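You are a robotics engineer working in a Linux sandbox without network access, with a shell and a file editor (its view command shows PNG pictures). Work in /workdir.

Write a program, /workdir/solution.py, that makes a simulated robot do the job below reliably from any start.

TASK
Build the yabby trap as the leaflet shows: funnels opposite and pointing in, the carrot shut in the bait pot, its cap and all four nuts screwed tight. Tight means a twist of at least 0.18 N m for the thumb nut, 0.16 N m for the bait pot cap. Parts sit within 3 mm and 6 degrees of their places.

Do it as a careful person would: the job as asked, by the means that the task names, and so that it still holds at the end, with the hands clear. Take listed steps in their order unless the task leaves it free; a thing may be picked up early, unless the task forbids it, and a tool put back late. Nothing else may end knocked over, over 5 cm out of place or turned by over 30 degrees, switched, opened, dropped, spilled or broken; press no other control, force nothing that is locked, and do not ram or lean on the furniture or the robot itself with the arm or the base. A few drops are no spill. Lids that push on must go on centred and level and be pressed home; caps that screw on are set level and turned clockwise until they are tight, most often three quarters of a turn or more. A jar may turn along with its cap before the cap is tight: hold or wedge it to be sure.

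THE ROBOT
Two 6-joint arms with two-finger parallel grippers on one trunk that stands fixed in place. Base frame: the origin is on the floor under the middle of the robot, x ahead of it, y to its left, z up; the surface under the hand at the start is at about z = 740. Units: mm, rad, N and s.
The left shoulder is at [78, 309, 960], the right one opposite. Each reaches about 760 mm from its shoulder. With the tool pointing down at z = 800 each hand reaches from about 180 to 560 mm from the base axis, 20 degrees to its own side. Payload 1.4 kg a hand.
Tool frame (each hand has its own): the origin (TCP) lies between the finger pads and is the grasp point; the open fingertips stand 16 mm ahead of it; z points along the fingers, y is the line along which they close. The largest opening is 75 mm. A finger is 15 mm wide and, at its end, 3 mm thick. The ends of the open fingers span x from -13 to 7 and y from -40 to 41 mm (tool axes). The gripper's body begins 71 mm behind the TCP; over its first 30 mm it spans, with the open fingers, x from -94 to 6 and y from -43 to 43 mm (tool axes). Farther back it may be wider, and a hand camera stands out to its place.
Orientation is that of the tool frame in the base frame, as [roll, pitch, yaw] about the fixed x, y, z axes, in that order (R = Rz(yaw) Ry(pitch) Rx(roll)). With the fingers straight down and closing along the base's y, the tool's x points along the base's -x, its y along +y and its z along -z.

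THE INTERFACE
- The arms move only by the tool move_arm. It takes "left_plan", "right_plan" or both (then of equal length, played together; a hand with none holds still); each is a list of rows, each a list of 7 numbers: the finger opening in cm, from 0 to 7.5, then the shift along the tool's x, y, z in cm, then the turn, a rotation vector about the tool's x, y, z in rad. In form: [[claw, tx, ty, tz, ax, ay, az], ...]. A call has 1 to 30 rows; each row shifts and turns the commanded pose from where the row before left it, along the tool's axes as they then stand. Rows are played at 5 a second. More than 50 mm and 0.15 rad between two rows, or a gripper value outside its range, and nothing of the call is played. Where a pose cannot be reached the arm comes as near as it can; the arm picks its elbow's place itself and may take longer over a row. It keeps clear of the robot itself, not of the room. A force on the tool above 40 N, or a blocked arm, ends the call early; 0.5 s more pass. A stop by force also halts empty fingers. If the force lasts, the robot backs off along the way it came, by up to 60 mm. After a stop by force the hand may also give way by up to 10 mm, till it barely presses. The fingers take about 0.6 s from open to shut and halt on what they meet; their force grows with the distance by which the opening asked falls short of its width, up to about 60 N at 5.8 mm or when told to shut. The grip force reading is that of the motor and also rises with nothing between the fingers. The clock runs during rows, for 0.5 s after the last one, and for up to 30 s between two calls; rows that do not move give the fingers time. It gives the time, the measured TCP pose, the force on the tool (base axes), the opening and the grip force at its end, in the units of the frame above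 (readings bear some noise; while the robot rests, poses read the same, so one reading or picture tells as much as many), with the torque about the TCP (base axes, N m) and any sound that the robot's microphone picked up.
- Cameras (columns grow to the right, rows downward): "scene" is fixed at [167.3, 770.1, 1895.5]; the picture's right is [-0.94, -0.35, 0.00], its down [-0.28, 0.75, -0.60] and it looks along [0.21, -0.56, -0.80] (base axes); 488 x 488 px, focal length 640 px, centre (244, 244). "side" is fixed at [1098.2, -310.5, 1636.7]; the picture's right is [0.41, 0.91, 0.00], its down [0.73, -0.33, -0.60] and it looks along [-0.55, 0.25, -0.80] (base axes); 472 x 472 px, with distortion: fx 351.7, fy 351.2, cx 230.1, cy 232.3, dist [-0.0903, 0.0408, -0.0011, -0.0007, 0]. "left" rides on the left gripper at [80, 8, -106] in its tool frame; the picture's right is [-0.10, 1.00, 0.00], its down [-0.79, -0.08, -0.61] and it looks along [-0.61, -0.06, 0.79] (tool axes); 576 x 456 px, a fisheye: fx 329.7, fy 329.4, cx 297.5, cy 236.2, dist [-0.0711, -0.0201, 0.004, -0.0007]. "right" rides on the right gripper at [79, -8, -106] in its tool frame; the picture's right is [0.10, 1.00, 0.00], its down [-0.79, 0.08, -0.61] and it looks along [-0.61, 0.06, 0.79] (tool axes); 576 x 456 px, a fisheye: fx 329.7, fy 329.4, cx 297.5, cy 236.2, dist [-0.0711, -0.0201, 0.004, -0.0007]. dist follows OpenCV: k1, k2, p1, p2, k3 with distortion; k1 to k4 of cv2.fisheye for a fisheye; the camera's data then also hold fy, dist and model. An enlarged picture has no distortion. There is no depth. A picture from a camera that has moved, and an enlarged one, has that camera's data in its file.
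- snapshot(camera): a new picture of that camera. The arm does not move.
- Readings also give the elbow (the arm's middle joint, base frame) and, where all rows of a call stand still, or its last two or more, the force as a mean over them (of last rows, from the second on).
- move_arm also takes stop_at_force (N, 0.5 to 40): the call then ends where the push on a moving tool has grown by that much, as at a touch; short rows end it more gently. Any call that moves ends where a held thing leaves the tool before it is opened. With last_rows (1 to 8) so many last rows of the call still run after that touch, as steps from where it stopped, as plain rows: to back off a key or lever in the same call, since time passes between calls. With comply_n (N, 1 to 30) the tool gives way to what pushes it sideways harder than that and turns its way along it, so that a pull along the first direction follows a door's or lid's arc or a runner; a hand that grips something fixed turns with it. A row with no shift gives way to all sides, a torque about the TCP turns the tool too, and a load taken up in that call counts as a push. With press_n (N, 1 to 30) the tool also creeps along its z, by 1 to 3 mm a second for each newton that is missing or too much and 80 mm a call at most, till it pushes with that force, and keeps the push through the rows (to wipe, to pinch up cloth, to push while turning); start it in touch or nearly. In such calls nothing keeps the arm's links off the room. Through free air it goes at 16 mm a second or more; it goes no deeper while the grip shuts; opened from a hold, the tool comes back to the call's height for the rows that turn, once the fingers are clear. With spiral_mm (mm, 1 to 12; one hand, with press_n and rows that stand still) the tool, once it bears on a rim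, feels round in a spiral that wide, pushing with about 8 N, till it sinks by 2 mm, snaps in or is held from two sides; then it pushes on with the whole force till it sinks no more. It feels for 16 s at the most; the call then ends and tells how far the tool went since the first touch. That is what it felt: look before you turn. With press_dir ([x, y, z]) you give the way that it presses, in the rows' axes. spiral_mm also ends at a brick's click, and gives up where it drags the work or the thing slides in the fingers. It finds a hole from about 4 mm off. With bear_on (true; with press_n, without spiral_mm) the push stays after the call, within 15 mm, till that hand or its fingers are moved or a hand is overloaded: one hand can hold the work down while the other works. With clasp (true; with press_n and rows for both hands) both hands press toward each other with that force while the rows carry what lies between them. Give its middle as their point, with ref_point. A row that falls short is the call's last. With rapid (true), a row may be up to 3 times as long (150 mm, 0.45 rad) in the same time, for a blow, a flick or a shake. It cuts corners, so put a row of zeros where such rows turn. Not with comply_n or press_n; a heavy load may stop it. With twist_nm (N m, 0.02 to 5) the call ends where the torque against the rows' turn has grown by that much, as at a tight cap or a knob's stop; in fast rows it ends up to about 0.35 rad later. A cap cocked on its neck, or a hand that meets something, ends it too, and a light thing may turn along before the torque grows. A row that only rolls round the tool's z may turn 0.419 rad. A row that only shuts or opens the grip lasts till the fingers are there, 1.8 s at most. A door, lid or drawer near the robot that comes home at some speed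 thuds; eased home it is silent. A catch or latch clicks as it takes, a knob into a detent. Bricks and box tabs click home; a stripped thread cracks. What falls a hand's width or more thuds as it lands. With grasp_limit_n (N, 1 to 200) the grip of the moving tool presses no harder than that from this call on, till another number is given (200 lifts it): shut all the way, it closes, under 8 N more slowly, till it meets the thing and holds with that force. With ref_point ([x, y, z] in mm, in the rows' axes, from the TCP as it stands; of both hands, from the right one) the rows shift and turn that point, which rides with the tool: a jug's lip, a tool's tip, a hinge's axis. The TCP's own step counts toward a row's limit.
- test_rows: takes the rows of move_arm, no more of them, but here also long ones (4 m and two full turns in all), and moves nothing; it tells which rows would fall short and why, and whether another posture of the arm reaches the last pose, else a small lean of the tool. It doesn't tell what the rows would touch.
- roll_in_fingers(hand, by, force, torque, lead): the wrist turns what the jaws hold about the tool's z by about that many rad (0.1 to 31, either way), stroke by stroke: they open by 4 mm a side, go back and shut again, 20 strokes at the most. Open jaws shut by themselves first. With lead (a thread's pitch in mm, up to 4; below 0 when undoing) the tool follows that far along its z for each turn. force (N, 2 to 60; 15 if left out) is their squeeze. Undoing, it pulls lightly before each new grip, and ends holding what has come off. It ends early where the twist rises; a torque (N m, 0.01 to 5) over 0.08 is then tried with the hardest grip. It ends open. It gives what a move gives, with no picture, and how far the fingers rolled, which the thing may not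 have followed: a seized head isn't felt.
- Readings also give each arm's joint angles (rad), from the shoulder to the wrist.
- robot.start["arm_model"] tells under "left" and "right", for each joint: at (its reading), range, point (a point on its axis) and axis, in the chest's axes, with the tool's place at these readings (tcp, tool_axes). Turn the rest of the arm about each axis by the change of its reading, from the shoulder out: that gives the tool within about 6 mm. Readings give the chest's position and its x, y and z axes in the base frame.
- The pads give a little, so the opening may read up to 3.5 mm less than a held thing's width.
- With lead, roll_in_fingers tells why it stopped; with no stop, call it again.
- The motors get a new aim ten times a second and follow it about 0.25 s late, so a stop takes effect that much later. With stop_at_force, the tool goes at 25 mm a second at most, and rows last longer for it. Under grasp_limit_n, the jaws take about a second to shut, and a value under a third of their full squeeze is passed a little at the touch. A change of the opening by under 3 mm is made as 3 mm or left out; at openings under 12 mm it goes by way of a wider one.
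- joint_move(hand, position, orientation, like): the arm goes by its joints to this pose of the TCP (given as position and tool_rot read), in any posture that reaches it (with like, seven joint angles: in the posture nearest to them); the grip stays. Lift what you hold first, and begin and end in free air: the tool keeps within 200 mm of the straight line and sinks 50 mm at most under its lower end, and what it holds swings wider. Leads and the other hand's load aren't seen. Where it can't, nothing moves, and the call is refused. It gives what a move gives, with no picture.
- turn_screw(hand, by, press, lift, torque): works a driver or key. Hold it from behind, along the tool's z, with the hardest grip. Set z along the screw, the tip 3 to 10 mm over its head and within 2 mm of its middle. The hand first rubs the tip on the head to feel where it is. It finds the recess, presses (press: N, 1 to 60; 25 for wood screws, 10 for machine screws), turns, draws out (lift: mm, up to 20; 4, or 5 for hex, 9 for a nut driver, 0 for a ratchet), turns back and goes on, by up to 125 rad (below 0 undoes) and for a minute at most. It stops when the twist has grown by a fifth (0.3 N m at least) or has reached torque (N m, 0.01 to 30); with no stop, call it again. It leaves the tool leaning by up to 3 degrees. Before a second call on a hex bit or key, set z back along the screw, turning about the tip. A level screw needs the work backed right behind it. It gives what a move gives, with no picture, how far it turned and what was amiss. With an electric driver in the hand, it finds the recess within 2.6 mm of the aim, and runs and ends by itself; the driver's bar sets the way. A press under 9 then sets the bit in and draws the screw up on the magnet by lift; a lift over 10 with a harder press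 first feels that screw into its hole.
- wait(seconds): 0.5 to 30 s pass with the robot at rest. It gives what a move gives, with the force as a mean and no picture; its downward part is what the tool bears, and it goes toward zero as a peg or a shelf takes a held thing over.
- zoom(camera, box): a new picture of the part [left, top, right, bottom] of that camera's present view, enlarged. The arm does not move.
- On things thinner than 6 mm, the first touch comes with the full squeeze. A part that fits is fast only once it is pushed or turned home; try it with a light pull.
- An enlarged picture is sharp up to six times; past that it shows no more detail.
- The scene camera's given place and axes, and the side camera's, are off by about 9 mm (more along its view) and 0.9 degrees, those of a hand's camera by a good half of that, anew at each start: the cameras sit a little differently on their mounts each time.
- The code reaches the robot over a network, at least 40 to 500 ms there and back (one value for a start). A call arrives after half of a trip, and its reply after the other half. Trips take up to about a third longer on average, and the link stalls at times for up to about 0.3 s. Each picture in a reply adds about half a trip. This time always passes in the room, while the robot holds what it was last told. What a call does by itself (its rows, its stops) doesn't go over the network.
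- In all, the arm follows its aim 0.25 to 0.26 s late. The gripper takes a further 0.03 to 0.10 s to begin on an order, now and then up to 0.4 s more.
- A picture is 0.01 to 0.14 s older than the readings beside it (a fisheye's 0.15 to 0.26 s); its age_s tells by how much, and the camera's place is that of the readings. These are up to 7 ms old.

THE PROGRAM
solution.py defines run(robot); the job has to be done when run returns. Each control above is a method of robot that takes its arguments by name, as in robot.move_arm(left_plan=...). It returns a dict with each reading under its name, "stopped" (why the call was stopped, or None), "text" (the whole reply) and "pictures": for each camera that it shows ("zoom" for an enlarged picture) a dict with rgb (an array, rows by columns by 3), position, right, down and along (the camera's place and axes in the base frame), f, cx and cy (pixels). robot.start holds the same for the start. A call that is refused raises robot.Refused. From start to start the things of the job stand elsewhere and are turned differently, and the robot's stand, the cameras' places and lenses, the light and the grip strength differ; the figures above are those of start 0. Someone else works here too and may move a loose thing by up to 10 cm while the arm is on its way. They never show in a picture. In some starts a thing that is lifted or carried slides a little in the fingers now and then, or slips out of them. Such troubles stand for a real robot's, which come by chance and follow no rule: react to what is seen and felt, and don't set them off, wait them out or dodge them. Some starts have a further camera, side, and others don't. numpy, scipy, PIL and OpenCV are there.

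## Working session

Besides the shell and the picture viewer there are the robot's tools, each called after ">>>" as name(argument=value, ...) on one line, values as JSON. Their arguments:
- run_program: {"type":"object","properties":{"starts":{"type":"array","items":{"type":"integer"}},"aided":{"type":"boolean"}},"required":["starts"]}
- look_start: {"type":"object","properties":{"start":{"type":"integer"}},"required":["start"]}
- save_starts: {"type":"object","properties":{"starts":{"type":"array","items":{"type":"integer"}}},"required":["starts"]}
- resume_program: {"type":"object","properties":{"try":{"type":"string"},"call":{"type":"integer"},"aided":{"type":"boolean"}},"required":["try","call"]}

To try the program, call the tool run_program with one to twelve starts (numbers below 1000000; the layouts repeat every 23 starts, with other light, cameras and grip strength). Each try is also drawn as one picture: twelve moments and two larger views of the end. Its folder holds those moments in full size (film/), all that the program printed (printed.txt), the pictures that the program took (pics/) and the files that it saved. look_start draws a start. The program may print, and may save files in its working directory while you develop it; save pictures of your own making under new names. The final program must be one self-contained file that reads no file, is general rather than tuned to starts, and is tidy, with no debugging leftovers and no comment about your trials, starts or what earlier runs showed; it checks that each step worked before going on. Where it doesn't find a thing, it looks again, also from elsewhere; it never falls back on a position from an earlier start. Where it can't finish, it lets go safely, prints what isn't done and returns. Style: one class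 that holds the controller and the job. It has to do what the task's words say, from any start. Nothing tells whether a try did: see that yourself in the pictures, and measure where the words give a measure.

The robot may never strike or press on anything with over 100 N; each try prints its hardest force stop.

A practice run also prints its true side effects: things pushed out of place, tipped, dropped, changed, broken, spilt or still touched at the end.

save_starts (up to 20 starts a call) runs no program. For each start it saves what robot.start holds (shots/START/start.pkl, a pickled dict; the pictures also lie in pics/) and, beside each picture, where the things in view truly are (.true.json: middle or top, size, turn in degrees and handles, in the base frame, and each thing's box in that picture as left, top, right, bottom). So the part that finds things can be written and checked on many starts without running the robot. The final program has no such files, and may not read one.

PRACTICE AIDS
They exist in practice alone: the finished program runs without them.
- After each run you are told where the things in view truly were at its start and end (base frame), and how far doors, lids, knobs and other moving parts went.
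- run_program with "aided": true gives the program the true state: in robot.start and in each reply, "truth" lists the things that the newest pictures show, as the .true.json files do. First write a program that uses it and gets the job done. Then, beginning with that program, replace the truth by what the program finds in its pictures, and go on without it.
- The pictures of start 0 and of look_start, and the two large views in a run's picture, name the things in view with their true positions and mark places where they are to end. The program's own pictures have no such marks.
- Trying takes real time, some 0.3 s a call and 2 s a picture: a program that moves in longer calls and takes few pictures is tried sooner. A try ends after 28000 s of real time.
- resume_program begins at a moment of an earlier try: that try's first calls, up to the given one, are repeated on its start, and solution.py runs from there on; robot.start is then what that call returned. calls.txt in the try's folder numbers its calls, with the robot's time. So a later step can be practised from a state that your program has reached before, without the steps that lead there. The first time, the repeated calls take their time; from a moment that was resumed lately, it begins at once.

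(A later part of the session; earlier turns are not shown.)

```bash
cd /workdir; cat src/c_core.py
```

```text
# ------------------------------------------------------------------ the controller

class Setback(Exception):
    """A step did not work."""


class Body:
    """A part, a camera or a piece of the robot: its pose from its parent and its states in the filter."""

    def __init__(self, kind, parent, local, index):
        self.kind, self.parent, self.local, self.index = kind, parent, local, index
        self.shape = SHAPES.get(kind)
        self.known = self.done = self.strayed = False
        self.seat = None


class TrapBuilder:
    """The controller of the two arms, what it believes about the room, and the job."""

    def __init__(self, robot):
        self.robot = robot
        self.reply = robot.start
        self.random = np.random.default_rng(1)
        self.covariance = np.zeros((0, 0))
        self.bodies, self.arms, self.cameras = [], {}, {}
        self.lenses = pictures = robot.start["pictures"]
        trunk = self.add("frame", None, shift(60, 0, 960), [0.02, 0.025, 1e-4, 2, 2, 2])
        for hand, side in SIDE.items():
            joints = self.read_joints(hand)
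            arm = SimpleNamespace(joints=joints, aim=joints.copy(), drift=np.inf, claw=75.0, gap=75.0, load=None,
                                  hold=None, way=np.zeros(6), sag=np.zeros(6), errors=JOINT_ERRORS.copy(),
                                  index=self.extend(JOINT_SPREADS.ravel()),
                                  mount=inverse(links(hand, joints)[6]) @ camera_pose(pictures[hand]))
            arm.root = self.add("frame", trunk, shift(0, 300 * side), [0.006, 0.006, 1e-4, 2.5, 2.5, 2])
            arm.tool = self.add("fingers", hand, np.eye(4), [0.002] * 3 + [1.0, 1.0, 1.5])
            self.arms[hand] = arm
            self.cameras[hand] = self.add("camera", arm.tool, arm.mount, [0.007] * 3 + [3.2, 3.2, 5.6])
        for name in set(pictures) - set(SIDE):
            self.cameras[name] = self.add("camera", None, camera_pose(pictures[name]), [0.012] * 3 + [7, 7, 14])
        self.parts = [self.add(kind, None, np.eye(4), np.ones(6)) for kind, count in KIT.items() for _ in range(count)]
        self.base, self.rack, self.leaflet = self.parts[:3]
        self.views, self.table_depth = [], None

    # -------------------------------------------------------------- what is believed

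    def extend(self, sigmas):
        """Adds states to the filter and gives their indices."""
        size = len(self.covariance)
        self.covariance = np.pad(self.covariance, (0, len(sigmas)))
        self.covariance[size:, size:] = np.diag(np.square(sigmas))
        return slice(size, size + len(sigmas))

    def add(self, kind, parent, local, sigmas):
        """A new body; its parent is another body, a hand's name or, for the room, None."""
        self.bodies.append(Body(kind, parent, local, self.extend(sigmas)))
        return self.bodies[-1]

    def rebase(self, body, parent, local, sigmas, about=np.eye(4)):
        """Believes a body anew; the sigmas hold in the axes given as a pose in the body."""
        body.parent, body.local = parent, local
        self.covariance[body.index, :] = self.covariance[:, body.index] = 0
        self.loosen(body, sigmas, about)

    def loosen(self, body, sigmas, about=np.eye(4)):
        root = adjoint(about) * sigmas
        self.covariance[body.index, body.index] += root @ root.T

    def error_terms(self, hand, joints, way):
        """What each row of JOINT_ERRORS is multiplied by (last two axes)."""
        torque = own_weight(hand, links(hand, joints))
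        return np.stack(np.broadcast_arrays(1.0, 1.0, torque, way, np.tanh(torque / 0.05)), -2)

    def joint_errors(self, hand, joints, way):
        """True minus read joint angles."""
        return (self.error_terms(hand, joints, way) * self.arms[hand].errors).sum(-2)

    def true_joints(self, hand):
        arm = self.arms[hand]
        return arm.joints + self.joint_errors(hand, arm.joints, arm.way)

    def stand(self, hand):
        """Takes poses from an arm's own reckoning into the room."""
        return self.pose(self.arms[hand].root) @ shift(-60, -300 * SIDE[hand], -960)

    def pose(self, body):
        if body is None:
            return np.eye(4)
        if isinstance(body, str):
            return self.stand(body) @ links(body, self.true_joints(body))[6]
        return self.pose(body.parent) @ body.local

    def tool(self, hand):
        return self.pose(self.arms[hand].tool)

    def rates(self, body):
        """The twist of a body (room's axes) for a change of each state."""
        if body is None:
            return np.zeros((6, len(self.covariance)))
        if isinstance(body, str):
            arm = self.arms[body]
            rates = self.rates(arm.root)
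            twists = adjoint(self.stand(body)) @ joint_twists(body, links(body, self.true_joints(body)))
            rates[:, arm.index] = np.hstack([twists * term for term in self.error_terms(body, arm.joints, arm.way)])
            return rates
        rates = self.rates(body.parent)
        rates[:, body.index] += adjoint(self.pose(body))
        return rates

    def relation(self, observer, body):
        """A body's pose from an observer, and its twist (own axes) for a change of each state."""
        pose = self.pose(body)
        return inverse(self.pose(observer)) @ pose, adjoint(inverse(pose)) @ (self.rates(body) - self.rates(observer))

    def correct(self, change):
        for arm in self.arms.values():
            arm.errors = arm.errors + change[arm.index].reshape(-1, 6)
        for body in self.bodies:
            body.local = body.local @ motion(change[body.index])

    def learn(self, observer, body, seen, information):
        """An iterated Kalman update by a measured pose of a body from an observer."""
        floor = np.diag([0.0015 ** 2] * 3 + [0.12 ** 2] * 3)
        information = np.linalg.solve(np.eye(6) + information @ floor, information)
        total = np.zeros(len(self.covariance))
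        for _ in range(3):
            pose, rates = self.relation(observer, body)
            shared = self.covariance @ rates.T
            gain = shared @ np.linalg.solve(np.eye(6) + information @ rates @ shared, information)
            change = gain @ (twist(inverse(pose) @ seen) + rates @ total) - total
            self.correct(change)
            total += change
        self.covariance -= gain @ shared.T
        self.covariance = (self.covariance + self.covariance.T) / 2

    def solids(self, leave_out=()):
        """The solids of the robot's trunk and of all parts whose places are known; those done belong to the base."""
        solids = list(TRUNK)
        for part in self.parts:
            if part.known and not part.done and part not in leave_out:
                pose = self.pose(part)
                solids += [(pose @ solid, half) for solid, half in part.shape.solids]
        return solids

    def balls(self, hand, joints, tool_balls):
        return carry_balls(self.stand(hand), arm_balls(hand, joints, tool_balls))

    # -------------------------------------------------------------- seeing

    def picture(self, camera, box=None):
        if box is None:
            picture = self.robot.snapshot(camera=camera)["pictures"][camera]
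        else:
            picture = self.robot.zoom(camera=camera, box=[float(edge) for edge in box])["pictures"]["zoom"]
        if camera in SIDE:
            self.note_joints(camera, solve(camera, camera_pose(picture) @ inverse(self.arms[camera].mount))[0])
        return dict(picture, camera=camera)

    def close_up(self, camera, points, border=10.0):
        """A picture that is enlarged to points in the room, with a border in mm."""
        lens = self.lenses[camera]
        points = carry(inverse(self.pose(self.cameras[camera])), points)
        size = np.array(lens["rgb"].shape[1::-1])
        pixels = project(lens, points).clip(0, size)
        scale = lens["f"] / length(points).min()
        side = max(np.ptp(pixels, axis=0).max() + 2 * border * scale, size[0] * scale / 5, size[0] / 6)
        if side > 0.8 * size.min():
            return self.picture(camera)
        corner = ((pixels.min(0) + pixels.max(0) - side) / 2).clip(0, size - side)
        return self.picture(camera, np.r_[corner, corner + side])

    def scenery(self, camera, body, eye):
        """What may hide a body from a camera at a pose, in that camera's axes."""
        to_camera = inverse(eye)
        if body.kind == "fingers":
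            return OPEN_VIEW
        balls = []
        for hand, arm in self.arms.items():
            in_tool = hand_balls(hand, arm.gap)
            if hand == camera:
                balls.append(carry_balls(inverse(self.cameras[hand].local), in_tool[:-len(CAMERA)]) + [0, 0, 0, 0.5])
            else:
                in_room = self.balls(hand, self.true_joints(hand), carry_balls(arm.tool.local, in_tool))
                balls.append(carry_balls(to_camera, in_room) + [0, 0, 0, 2])
        return SimpleNamespace(solids=[(to_camera @ pose, half) for pose, half in self.solids([body])],
                               balls=np.vstack(balls))

    def insight(self, hand, tool, body):
        """How much a picture that a hand takes at a pose would tell about a body."""
        eye = tool @ self.cameras[hand].local
        pose = inverse(eye) @ self.pose(body)
        edges = edge_points(self.lenses[hand], body.shape, pose, self.scenery(hand, body, eye), 12.0)
        _, normals, rates, _ = edge_pixels(self.lenses[hand], pose, edges)
        across = np.einsum("ni,nij->nj", normals, rates) * [0.01, 0.01, 0.01, 1, 1, 1]
        return np.linalg.slogdet(np.eye(6) + across.T @ across)[1]

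    def match(self, picture, body):
        """Fits a body to a picture, near where it is believed to be."""
        camera = self.cameras[picture["camera"]]
        expected, rates = self.relation(camera, body)
        spread = rates @ self.covariance @ rates.T + np.diag([1e-4 ** 2] * 3 + [0.02 ** 2] * 3)
        return fit_edges(picture, body.shape, expected, spread, self.scenery(picture["camera"], body, self.pose(camera)))

    def measure(self, picture, body, least=0.45):
        """Fits a body to a picture and, where it matches, learns from that."""
        fit = self.match(picture, body)
        if fit is None or fit.match < least or fit.surprise > 6:
            return False
        self.learn(self.cameras[picture["camera"]], body, fit.seen, fit.information)
        return True

    def track(self, picture, body, sigmas, about=np.eye(4)):
        """Measures a body that may have shifted by some sigmas or, if that fits clearly better, by much more."""
        before, best = self.covariance, (0.45, None, self.covariance)
        for factor, handicap in ((1, 0.0), (4, 1.0), (12, 1.6)):
            self.covariance = before.copy()
            self.loosen(body, np.multiply(sigmas, factor), about)
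            fit = self.match(picture, body)
            if fit is not None and fit.surprise < 6 and fit.match - handicap / fit.points ** 0.5 > best[0]:
                best = fit.match - handicap / fit.points ** 0.5, fit, self.covariance
            if best[0] > 0.72:
                break
        _, fit, self.covariance = best
        if fit is not None:
            self.learn(self.cameras[picture["camera"]], body, fit.seen, fit.information)
        return fit is not None

    def outline(self, body):
        return carry(self.pose(body), body.shape.edges[:, :2].reshape(-1, 3))

    # -------------------------------------------------------------- moving

    def read_joints(self, hand):
        roll, pitch, yaw = self.reply[hand + "_tool_rot"]
        read = shift(*self.reply[hand + "_position"]) @ spin(2, yaw) @ spin(1, pitch) @ spin(0, roll)
        return solve(hand, read)[0]

    def note_joints(self, hand, joints):
        """Takes a new reading; the farther the joints have turned, the less is known of their play."""
        arm = self.arms[hand]
        travel = np.maximum(np.abs(joints - arm.joints) - 0.001, 0)
        arm.way = np.clip(arm.way + np.sign(joints - arm.joints) * travel / 0.002, -1, 1)
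        kept = np.exp(-travel.sum() / 2 - np.minimum(travel, 0.01) * 20)
        play = np.arange(arm.index.start + 6, arm.index.start + 12)
        arm.errors[1] *= kept
        self.covariance[play, :] *= kept[:, None]
        self.covariance[:, play] *= kept
        self.covariance[play, play] += (1 - kept ** 2) * PLAY ** 2
        arm.joints = joints

    def call(self, control, **arguments):
        self.reply = getattr(self.robot, control)(**arguments)
        for hand, arm in self.arms.items():
            self.note_joints(hand, self.read_joints(hand))
            arm.gap = self.reply[hand + "_finger_gap"]
        return self.reply["stopped"]

    def check_load(self, hand, stopped):
        arm = self.arms[hand]
        if arm.load is not None and (arm.gap < 0.4 * arm.hold.width or "left the tool" in (stopped or "")):
            part, arm.load = arm.load, None
            if self.over_seat(part, 15):
                self.put_in_seat(part)
            raise self.lose(part, "slipped out of the fingers")

    def lose(self, part, how):
        """Doubts where a part is or, for a loose one, keeps it only as a hint; gives the setback to raise."""
        if part.parent in (self.rack, self.base) or self.holder(part):
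            self.loosen(part, RACKED)
        else:
            self.rebase(part, None, on_table(*self.pose(part)[:2, 3]), np.ones(6))
            part.known, part.strayed, part.seat = False, True, None
        return Setback(f"the {part.kind} {how}")

    def play(self, hand, aims, **options):
        """Commands a series of joint angles, one a row; gives the reason if it was stopped."""
        arm = self.arms[hand]
        aims = np.clip(aims, LOWEST - [0, 0, 0.1, 0, 0, 0], HIGHEST)
        fine = [arm.aim]
        for aim in aims:
            step = twist(inverse(links(hand, fine[-1])[6]) @ links(hand, aim)[6])
            count = int(max(length(step[:3]) / 0.13, length(step[3:]) / 44) / (3 if options.get("rapid") else 1)) + 1
            fine += list(np.linspace(fine[-1], aim, count + 1)[1:])
        poses = links(hand, fine)[6]
        steps = [twist(step) for step in inverse(poses[:-1]) @ poses[1:]]
        rows = [[float(value) for value in (arm.claw / 10, *step[3:] / 10, *step[:3])] for step in steps]
        for first in range(0, len(rows), 30):
            stopped = self.call("move_arm", **{hand + "_plan": rows[first:first + 30]}, **options)
            arm.aim, arm.drift = fine[min(first + 30, len(rows))], arm.drift + min(len(rows) - first, 30)
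            short = re.search(r"row (\d+): ([^;]*); short by ([\d.]+) mm", self.reply["text"])
            if stopped:
                arm.aim, arm.drift = arm.joints.copy(), np.inf
            elif short:
                row, stopped = first + int(short[1]), short[2]
                part = min(float(short[3]) / (length(steps[row - 1][3:]) + 0.1), 1)
                arm.aim, arm.drift = fine[row] + part * (fine[row - 1] - fine[row]), np.inf
            self.check_load(hand, stopped)
            if stopped:
                return stopped
        return None

    def get_in_step(self, hand):
        """After a stop or many rows, gives the arm its aim as a whole pose, so that both sides agree on it again."""
        arm = self.arms[hand]
        if arm.drift > 500:
            aim = links(hand, arm.aim)[6]
            angles = [math.atan2(aim[2, 1], aim[2, 2]), -math.asin(aim[2, 0]), heading(aim)]
            with contextlib.suppress(self.robot.Refused):
                if not self.call("joint_move", hand=hand, position=aim[:3, 3].tolist(), orientation=angles,
                                 like=self.reply[hand + "_joint angles"]):
                    arm.drift = 0

    def giving(self, hand, joints, force, point):
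        """How far the joints give way when a point of the tool presses with a force."""
        frames = links(hand, joints)
        rates = point_rates(joint_twists(hand, frames), carry(frames[6], [point])[..., 0, :])
        return (np.asarray(force, float)[..., None] * rates).sum(-2) / STIFFNESS

    def holding(self, hand, joints):
        """How far the aim has to lie ahead of joints that stand still with their load."""
        arm = self.arms[hand]
        if arm.load is None:
            return arm.sag
        centre = carry(arm.load.local, [arm.load.shape.balls[:, :3].mean(0)])[0]
        return arm.sag + self.giving(hand, joints, (0, 0, arm.load.shape.weight), centre)

    def follow(self, hand, path, rest=1, free=True, push=0.0, **options):
        """Follows true joint angles, commanding ahead by the joints' friction, the load and a push."""
        arm, path = self.arms[hand], np.array(path)
        ways, way, turned = [], np.zeros(6), self.true_joints(hand)
        for joints in path:
            moving = np.abs(joints - turned) > 0.002
            way, turned = np.where(moving, np.sign(joints - turned), way), np.where(moving, joints, turned)
            ways.append(way)
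        ways = np.array(ways)
        path = path - self.joint_errors(hand, path, np.where(ways == 0, arm.way, ways))
        aims = path + ways * FRICTION_LAG + self.holding(hand, path) + push
        last_turn = np.array([np.r_[0, np.flatnonzero(column != column[-1])][-1] for column in ways.T])
        far = np.abs(path[-1] - np.vstack([arm.joints, path[1:]])[last_turn, range(6)]) > 0.02
        stopped = self.play(hand, np.vstack([aims] + [aims[-1]] * rest), **options)
        if not stopped:
            arm.way = np.where(far, way, arm.way)
            if free:
                arm.sag = arm.sag + 0.3 * far * np.clip(path[-1] - arm.joints, -0.03, 0.03)
        return stopped

    def reach(self, hand, tool):
        """True joint angles for tool pose(s), and their distance from the limits."""
        return solve(hand, inverse(self.stand(hand)) @ tool @ inverse(self.arms[hand].tool.local))

    def slide(self, hand, goal, step=12.0, **options):
        """Moves the tool on a straight line, and slowly at its end."""
        start = self.tool(hand)
        way = twist(inverse(start) @ goal)
        steps = int(1.5 * max(length(way[3:]), length(way[:3]) * 200) / step) + 1
        return self.follow(hand, self.reach(hand, between(start, goal, steps, 1.7))[0], **options)

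    def grip(self, hand, claw, rows=2, **options):
        self.arms[hand].claw = claw
        return self.play(hand, [self.arms[hand].aim] * rows, **options)

    def room_check(self, hand, leave_out=(), gap=None, grasping=False):
        """A function that gives the room round the arm and its load for joint angles.

        For grasping, only the arm counts; the other will be out of the way, and the table may come near.
        The robot itself keeps the hand, as it reckons its place and as if it were wide open, off the trunk.
        """
        arm, other = self.arms[hand], OTHER[hand]
        gap = arm.gap if gap is None else gap
        load = np.zeros((0, 4))
        if arm.load is not None and not grasping:
            load = carry_balls(arm.load.local, arm.load.shape.balls)
        fine = carry_balls(arm.tool.local, np.vstack([hand_balls(hand, gap), load]))
        rough = np.vstack([rough_hand_balls(hand, gap), load[::4]])
        solids = self.solids([*leave_out, arm.load]) + [LAYER] * bool(self.missing())
        neighbour = self.balls(other, self.true_joints(other), rough_hand_balls(other, self.arms[other].gap))

        def room(joints):
            own = self.balls(hand, joints, fine)
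            height = (own[..., 2] - own[..., 3]).min(-1) - TABLE
            if grasping:
                reckoned = links(hand, joints - self.joint_errors(hand, joints, 0.0))[6]
                off_trunk = room_between(TRUNK, carry_balls(reckoned, hand_balls(hand, 75)), 50.0) - 5
                return np.min([room_between(solids, own), 8 * (height - 1.5), off_trunk], 0)
            return np.min([room_between(solids, own), height, room_to_balls(neighbour, self.balls(hand, joints, rough))], 0)
        return room

    def route(self, hand, goal):
        """Corners of a free way in joint space (a lazily checked road map), or None."""
        room, ends = self.room_check(hand), np.array([self.true_joints(hand), goal])
        at_ends = room(ends)
        if at_ends[1] < -8:
            return None

        def free(start, end, wanted):
            points = np.linspace(start, end, int(length((end - start) * LEVERS) / 16) + 3)
            needed = (at_ends - 1 + wanted ** 2 / 6000 * length((points[:, None] - ends) * LEVERS)).min(1)
            return (room(points) >= np.minimum(needed, wanted)).all()

        def tighten(corners):
            for part, k in itertools.product((0.5, 0.5, 0.3), range(1, len(corners) - 1)):
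                nearer = corners[k] + part * ((corners[k - 1] + corners[k + 1]) / 2 - corners[k])
                if free(corners[k - 1], nearer, 28) and free(nearer, corners[k + 1], 28):
                    corners[k] = nearer
            return corners

        for wanted in (28, 20, 12, 7):
            if free(*ends, wanted):
                return ends
            nodes = ends[0] + (ends[1] - ends[0]) * self.random.uniform(-0.2, 1.2, (90, 1)).clip(0, 1)
            lifted = shift(z=self.random.uniform(30, 190, 60)) @ links(hand, nodes[:60])[6]
            nodes[:60] = solve(hand, lifted)[0]
            scatter = self.random.normal([0, -0.2, 0, 0, 0, 0], [0.2, 0.25, 0.3, 0.35, 0.25, 0.3], (90, 6))
            nodes = (nodes + scatter * np.linspace(0, 1.1, 90)[:, None] ** 2).clip(LOWEST + 0.1, HIGHEST - 0.05)
            over_ends, margin = solve(hand, shift(z=[[60], [100]]) @ links(hand, ends)[6])
            nodes = np.vstack([nodes, over_ends[margin > 0.05]])
            nodes = np.vstack([ends, nodes[room(nodes) > wanted]])
            cost, checked = length((nodes[:, None] - nodes) * LEVERS) ** 1.2 + 100, set()
            for _ in range(200):
                before, way = dijkstra(cost, indices=1, return_predecessors=True)[1], [0]
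                while way[-1] > 1 or len(way) == 1:
                    way.append(before[way[-1]])
                if way[-1] < 0:
                    break
                for edge in set(zip(way, way[1:])) - checked:
                    if not free(*nodes[list(edge)], wanted):
                        cost[edge] = cost[edge[::-1]] = 0
                        break
                    checked.add(edge)
                else:
                    return tighten(nodes[way])
        return None

    def travel(self, hand, goal):
        """Moves the tool to a pose by a free way; tells whether there is one."""
        self.get_in_step(hand)
        joints, margin = self.reach(hand, goal)
        corners = self.route(hand, joints) if margin > 0 else None
        if corners is None:
            return False
        path = []
        for start, end in zip(corners, corners[1:]):
            tools = links(hand, np.linspace(start, end, 8))[6]
            way = np.sum([length(twist(step).reshape(2, 3)) for step in inverse(tools[:-1]) @ tools[1:]], 0)
            parts = np.linspace(0, 1, int(max(way[0] / 0.1, way[1] / 30)) + 4)[1:]
            path += list(start + (end - start) * (parts - 0.11 * np.sin(2 * PI * parts))[:, None])
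        if self.follow(hand, path) or length((self.tool(hand) - goal)[:3, 3]) > 35:
            self.arms[hand].aim, self.arms[hand].drift = self.arms[hand].joints.copy(), np.inf
            raise Setback(f"the {hand} arm was stopped on its way")
        return True

    def viewpoints(self, hand, target, distances):
        """Free tool poses, drawn at random, from which a hand's camera has a point in the clear part of its picture."""
        lows, highs = np.transpose([distances, (0.1, 1.35), (-2.6, 2.6), (-0.7, 0.7), (-0.4, 0.4), (0.15, 0.5)])
        distance, slope, bearing, roll, aside, ahead = self.random.uniform(lows, highs, (12000, 6)).T
        eyes = shift(*target) @ spin(2, bearing) @ spin(1, slope) @ shift(-distance) @ spin(0, roll) @ spin(2, aside)
        tools = eyes @ spin(1, ahead - PI / 2) @ DOWN @ shift(*-self.arms[hand].mount[:3, 3])
        joints, margin = self.reach(hand, tools)
        good = np.flatnonzero((margin > 0.1) & (np.abs(joints[:, 4] - PI / 2) < 0.8) & (out_from(hand, tools) < 480))[:400]
        good = good[self.room_check(hand, gap=75)(joints[good]) > 20]
        return tools[good], joints[good]
```

```bash
cd /workdir; cat src/e_handle.py
```

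```text
    # -------------------------------------------------------------- taking and leaving parts

    def rest(self, hand):
        return self.travel(hand, shift(255, 390 * SIDE[hand], 1010) @ spin(1, -0.15) @ DOWN)

    def make_way(self, hand, tools):
        """Sends the other arm to rest if it stands near the hand's coming poses."""
        other = OTHER[hand]
        coming = self.balls(hand, self.reach(hand, np.array(tools))[0], rough_hand_balls(hand, 75))
        standing = self.balls(other, self.true_joints(other), rough_hand_balls(other, 75))
        if self.arms[other].load is None and room_to_balls(standing, coming).min() < 50:
            self.rest(other)

    def go(self, hand, goal, *then):
        """Travels to a pose, with the other arm out of the way."""
        self.make_way(hand, [goal, *then])
        if not (self.travel(hand, goal) or self.rest(OTHER[hand]) and self.travel(hand, goal)):
            raise Setback(f"the {hand} arm found no way")

    def ease(self, hand, tools):
        """How comfortable the worst of a series of tool poses (first axis) is; negative if out of reach."""
        return np.minimum(self.reach(hand, tools)[1].min(0), 0.45)

    @staticmethod
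    def stages(hold, tool):
        """The tool's poses for taking a part: near it, nearer, on it and lifted."""
        return np.array([tool @ shift(z=-BACK_OFF), tool @ shift(z=-BACK_OFF / 2), tool, shift(z=hold.lift) @ tool])

    def choose_grasp(self, part, hold, goals, rise, costs=0.0, hands=SIDE):
        """The best hand, grasp and goal for taking a part to one of some goals, or None."""
        taking = self.stages(hold, self.pose(part) @ hold.grasps)
        placing = np.array([goals, shift(z=rise) @ goals])[:, :, None] @ hold.grasps
        choices = []
        for hand in hands:
            (at_part, part_ease), (at_goal, goal_ease) = self.reach(hand, taking), self.reach(hand, placing)
            part_ease, goal_ease = part_ease.min(0).clip(0, 0.45), goal_ease.min(0).clip(0, 0.45)
            cost = (hold.costs + np.reshape(costs, (-1, 1)) + 0.05 / (part_ease + 0.03) + 0.1 / (goal_ease + 0.03)
                    + strain(at_part).max(0) + strain(at_goal).max(0))
            good = (part_ease > 0.02) & (goal_ease > 0.06) & above_table(hand, hold.opening, placing[0])
            good &= above_table(hand, hold.opening, taking[2]) & (np.where(good, cost, np.inf).argsort(0).argsort(0) < 4)
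            room, found = self.room_check(hand, [part], hold.opening, grasping=True), 0
            for goal, grasp in np.argwhere(good)[np.argsort(cost[good])]:
                rooms = room(np.vstack([at_part[:, grasp], at_goal[:, goal, grasp]]))
                if rooms.min() > 1:
                    choices.append(SimpleNamespace(hand=hand, hold=hold, grasp=hold.grasps[grasp], goal=goals[goal],
                                                   cost=cost[goal, grasp] + 3 / rooms[:4].min() + 3 / rooms[4:].min()))
                    found += 1
                if found == 24:
                    break
        return min(choices, default=None, key=lambda choice: choice.cost)

    def settle(self, hand, goal, within=1.2, tries=2):
        """Slides to a pose until the pads stand there."""
        for _ in range(tries):
            self.slide(hand, goal)
            if length(carry(self.tool(hand), PAD) - carry(goal, PAD))[0] < within:
                break

    def see(self, hand, part):
        """Measures a part in a close picture of it; from low down, glare takes the colour off a nut's top."""
        picture = self.close_up(hand, self.outline(part))
        return self.track(picture, part, STRAY) or part.kind == "nut" and hand in SIDE and self.measure(picture, part, 0.3)

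    def view(self, hand, bodies, target, distances, keep_clear=()):
        """Takes a hand's camera to where it learns most about bodies, clear of some poses of the other hand."""
        other = OTHER[hand]
        tools, joints = self.viewpoints(hand, target, distances)
        for tool in keep_clear:
            coming = self.balls(other, self.reach(other, tool)[0], rough_hand_balls(other, 40))
            good = room_to_balls(coming, self.balls(hand, joints, rough_hand_balls(hand, 75))) > 25
            tools, joints = tools[good], joints[good]
        few = self.random.permutation(len(tools))[:45]
        merit = [sum(self.insight(hand, tools[k], body) for body in bodies)
                 - length((joints[k] - self.true_joints(hand)) * LEVERS) / 400 for k in few]
        self.arms[hand].claw = 75.0
        return any(self.travel(hand, tools[k]) for k in few[np.argsort(merit)[::-1][:4]])

    def take(self, part, choice):
        """Closes a hand on a part, after a look from near it and another from between the fingers."""
        hand, hold, grasp = choice.hand, choice.hold, choice.grasp
        arm = self.arms[hand]
        arm.claw, arm.hold = hold.opening, hold
        self.go(hand, *self.stages(hold, self.pose(part) @ grasp))
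        for _ in range(3):
            if not self.see(hand, part):
                raise self.lose(part, "is not where it was")
            off = twist(inverse(self.tool(hand)) @ self.pose(part) @ grasp)
            if length(off[3:] / [3, 2, 3]) < 1:
                break
            self.settle(hand, self.pose(part) @ grasp, 2)
        self.grip(hand, 0.0, grasp_limit_n=hold.squeeze)
        if abs(arm.gap - hold.width) > min(4, 0.6 * hold.width):
            raise self.lose(part, "was missed by the fingers")
        off = twist(inverse(self.tool(hand)) @ self.pose(part) @ grasp) * [0, 1, 0, 1, 0, 1]
        local = motion(off) @ inverse(grasp)
        self.rebase(part, arm.tool, local, [0.012, 0.025, 0.012, 1.2, 0.5, 1.2], inverse(local) @ shift(*PAD[0]))
        arm.load = part

    def pick(self, part, choice):
        self.take(part, choice)
        self.slide(choice.hand, shift(z=choice.hold.lift) @ self.tool(choice.hand))

    def holder(self, part):
        return next((hand for hand, arm in self.arms.items() if arm.load is part), None)

    def holding_at(self, hand, pose):
        """The tool's pose that puts its load at a pose."""
        return pose @ inverse(self.arms[hand].load.local)

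    def release(self, hand):
        """Stops pressing, opens the fingers and backs off."""
        arm = self.arms[hand]
        self.slide(hand, self.tool(hand), free=False, rest=0)
        arm.load = None
        self.grip(hand, arm.hold.opening, grasp_limit_n=200)
        arm.claw = min(arm.claw, arm.gap + 1)
        self.slide(hand, self.tool(hand) @ shift(z=-BACK_OFF), step=18, rest=0)

    def leave_on_table(self, hand, doubt):
        """Lets go of a load that touches the table, and measures it where it comes to rest."""
        part = self.arms[hand].load
        pose, turn = self.pose(part), 1e-4 if part.kind in ROUND else doubt / 100
        posture, yaw = np.eye(4), heading(pose)
        if pose[2, 2] < 0.5:
            posture, yaw, turn = tilted(part.kind, PI / 2), math.atan2(pose[1, 2], pose[0, 2]), 0.1
        place = on_table(*(pose @ inverse(posture))[:2, 3], yaw)
        self.rebase(part, None, place @ posture, [1e-4, 1e-4, turn, doubt, doubt, 0.05], inverse(posture))
        self.release(hand)
        if not self.see(hand, part):
            raise self.lose(part, "is not where it was left")

    def put_down(self, hand, spot):
        """Sets the load gently on a spot of the table."""
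        part = self.arms[hand].load
        self.go(hand, self.holding_at(hand, shift(z=self.arms[hand].hold.lift) @ spot), self.holding_at(hand, spot))
        self.track(self.picture(hand), part, SLIDE, inverse(part.local) @ shift(*PAD[0]))
        self.slide(hand, self.holding_at(hand, shift(z=4) @ spot), step=8)
        path = self.reach(hand, self.holding_at(hand, shift(z=[2, 0]) @ spot))[0]
        self.follow(hand, path, free=False, push=self.giving(hand, path, (0, 0, -1 - part.shape.weight), PAD[0]))
        self.leave_on_table(hand, 3)

    def free_spots(self, part, keep_clear, turns=(0.0,), shared=False):
        """Good spots for a part on the table, off the poses that the base or the rim will pass, and their costs.

        They lie in the reach of one hand or, if they are shared, of both.
        """
        pose, balls = self.pose(part), part.shape.balls[::len(part.shape.balls) // 120 + 1]
        least_depth, least_room = (-40, 20) if part.kind == "rim" else (45, 40)
        spots = on_table(*np.mgrid[0:720:20, -660:661:20].reshape(2, -1, 1), heading(pose) + np.array(turns))
        spots = spots.reshape(-1, 4, 4)
        depth = self.table_depth[cell_of(carry(spots, balls[:, :3]))].min(1)
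        spots, depth = spots[depth > least_depth], depth[depth > least_depth]
        outs = [out_from(hand, spots) for hand in SIDE]
        out = np.max(outs, 0) - 150 if shared else np.min(outs, 0)
        solids = self.solids([part]) + [(way @ SQUARE[0], SQUARE[1]) for way in keep_clear]
        solids.append((keep_clear[-1] @ SQUARE[0], SQUARE[1] + least_room - 20))
        room = room_between(solids, carry_balls(spots, balls), 90.0)
        costs = (length(spots[:, :2, 3] - pose[:2, 3]) / 300 + np.maximum(np.abs(out - 310) - 70, 0) / 80
                 + ((90 - room) / 45) ** 2 + np.maximum(-depth, 0) / 20)
        best = [k for k in np.argsort(costs) if room[k] > least_room][:60 * len(turns):3]
        return spots[best], costs[best]

    def put_away(self, hand):
        """Sets the load down on a free spot that suits the way it is held."""
        spots, costs = self.free_spots(self.arms[hand].load, self.pose(self.base)[None])
        spots = spots[:, None] @ spin(2, ALL_ROUND)
        joints, margin = self.reach(hand, self.holding_at(hand, spots))
        room = self.room_check(hand, grasping=True)(joints)
        costs = costs[:, None] + 0.3 / margin.clip(0.001, 0.45) + 20 / room.clip(0.1, 30)
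        self.put_down(hand, spots[np.unravel_index(costs.argmin(), costs.shape)])

    def set_aside(self, part, keep_clear, shared=False):
        """Moves a part to a free spot within easy reach; tells whether there is a way to do so."""
        turns = np.arange(-2, 3) * (0.2 if part.kind == "rim" else 0.4)
        spots, costs = self.free_spots(part, keep_clear, turns, shared)
        for hold in (HOLDS[part.kind], by_the_tips(HOLDS[part.kind])) if len(spots) else ():
            choice = self.choose_grasp(part, hold, spots, hold.lift, costs)
            if choice is not None:
                self.pick(part, choice)
                self.put_down(choice.hand, choice.goal)
                return True
        return False

    def turn_over(self, part):
        """Sets a lying part upright or, as the hand cannot tilt farther, one that is upside down on its edge."""
        pose, hold = self.pose(part), RIGHTING[part.kind]
        upside_down = pose[2, 2] < -0.7
        tilts = PI / 2 + np.array([0, 0.1, 0.2]) if upside_down else np.array(TOPPLING[part.kind][2])
        spots, costs = (found[:8] for found in self.free_spots(part, self.pose(self.base)[None]))
        goals = (spots[:, None, None] @ spin(2, ALL_ROUND[::2, None]) @ [tilted(part.kind, tilt) for tilt in tilts])
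        costs = np.broadcast_to(costs[:, None, None] + 3 * (tilts - tilts[0]), goals.shape[:3])
        choices = []
        for turn in ALL_ROUND[::2] if upside_down else [0.0]:
            part.local = pose @ spin(2, turn)
            choices.append((self.choose_grasp(part, hold, goals.reshape(-1, 4, 4), hold.lift, costs.ravel()), turn))
        choice, turn = min(choices, key=lambda pair: pair[0].cost if pair[0] else np.inf)
        part.local = pose @ spin(2, turn)
        if choice is None:
            raise Setback(f"the {part.kind} has toppled where it cannot be righted")
        self.pick(part, choice)
        self.put_down(choice.hand, choice.goal)

    def plan_haul(self, part, goals, costs):
        """The best way for the base or the rim to one of some goals, and the parts that have to go first."""
        others = [other for other in self.parts if other.known and other is not part and other.parent is not self.base]
        balls = [carry_balls(self.pose(other), other.shape.balls[other.shape.balls[:, 2] < 25]) for other in others]
        start, best = self.pose(part), (np.inf, None, None)
        for k, bend in itertools.product(np.argsort(costs), (0.0, 0.25, 0.45)):
            if costs[k] > best[0]:
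                break
            way = goals[k][:2, 3] - start[:2, 3]
            corner = shift(*way * [bend, -bend]) @ between(start, goals[k], 2)[0]
            poses = np.vstack([[start], between(start, corner, 10), between(corner, goals[k], 10)])
            cost, blockers = costs[k] + bend, []
            for other, filling in zip(others, balls):
                room = room_between([SQUARE], carry_balls(inverse(poses), filling), 60.0)
                touched = room.min() < min(12, room[0] - 2) or room[-1] < 12
                if other.kind in HOLDS and other.parent is None and other is not self.base:
                    blocks = touched or other.kind != "rim" and room[-1] < 55
                    blockers += [other] * bool(blocks)
                    cost += blocks * (3 if other.kind == "rim" else 0.5)
                else:
                    cost += np.inf if touched else 3 / max(room[4:].min(), 3)
            if cost < best[0]:
                best = cost, poses, blockers
        if best[1] is None:
            raise Setback(f"there is no way to draw the {part.kind} nearer")
        return best[1:]

    def haul(self, part, hold, goals, costs):
        """Clears a way and draws the base or the rim over the table to one of some goals."""
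        for _ in self.parts:
            self.recheck()
            poses, blockers = self.plan_haul(part, goals, costs)
            if not any(self.set_aside(blocker, poses) for blocker in blockers):
                break
        choice = self.choose_grasp(part, hold, poses[-1:], 0)
        if blockers or choice is None:
            raise Setback(f"the {part.kind} cannot be drawn nearer")
        hand, friction = choice.hand, 2.0
        self.make_way(hand, poses @ choice.grasp)
        self.take(part, choice)
        for count, place in enumerate([*poses[2::2], poses[-1], poses[-1]]):
            if count in (3, 6, 8):
                self.track(self.picture(hand), part, (0.002, 0.002, 0.02, 0.7, 0.7, 0.3))
            goal = self.holding_at(hand, place)
            goal[2, 3] = self.tool(hand)[2, 3] + np.clip(goal[2, 3] - self.tool(hand)[2, 3], -3, 3)
            way = (goal - self.tool(hand))[:3, 3] * [1, 1, 0]
            if length(way) > 5:
                path = self.reach(hand, between(self.tool(hand), goal, 4))[0]
                way /= length(way)
                if self.follow(hand, path, rest=0, free=False, push=self.giving(hand, path, friction * way, PAD[0])):
                    break
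                friction = np.clip(friction + 0.12 * (goal - self.tool(hand))[:3, 3] @ way, 0, 14)
        self.leave_on_table(hand, 8)

    def choose_hand_over(self, part, goals, rise):
        """How to pick a wall so that the other hand, which gets it turned round, can take it to one of some goals."""
        give, take, choices = HOLDS["give wall"], HOLDS["take wall"], []
        for giver, way in itertools.product(SIDE, (0, 1)):
            at_part = self.ease(giver, self.stages(give, self.pose(part) @ give.grasps[way]))
            at_goal = self.ease(OTHER[giver], np.array([goals, shift(z=rise) @ goals]) @ take.grasps[1 - way])
            choices.append(SimpleNamespace(hand=giver, hold=give, grasp=give.grasps[way], goal=goals[at_goal.argmax()],
                                           cost=-min(at_part, at_goal.max())))
        return min((choice for choice in choices if choice.cost < -0.03), default=None, key=lambda choice: choice.cost)

    def hand_over(self, giver):
        """Passes a wall from hand to hand over the trap."""
        part, take, taker = self.arms[giver].load, HOLDS["take wall"], OTHER[giver]
        station = shift(200, 30 * SIDE[giver], TABLE + ROD_TOP + 25) @ spin(2, -1.31 * SIDE[giver])
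        self.go(giver, station @ HOLDS["give wall"].grasps[0])
        if self.view(taker, [part], self.outline(part).mean(0), (200, 300)):
            self.track(self.picture(taker), part, SLIDE, inverse(part.local) @ shift(*PAD[0]))
        far_end = int(inverse(part.local)[0, 3] < 0)
        self.take(part, SimpleNamespace(hand=taker, hold=take, grasp=take.grasps[far_end]))
        self.release(giver)
```

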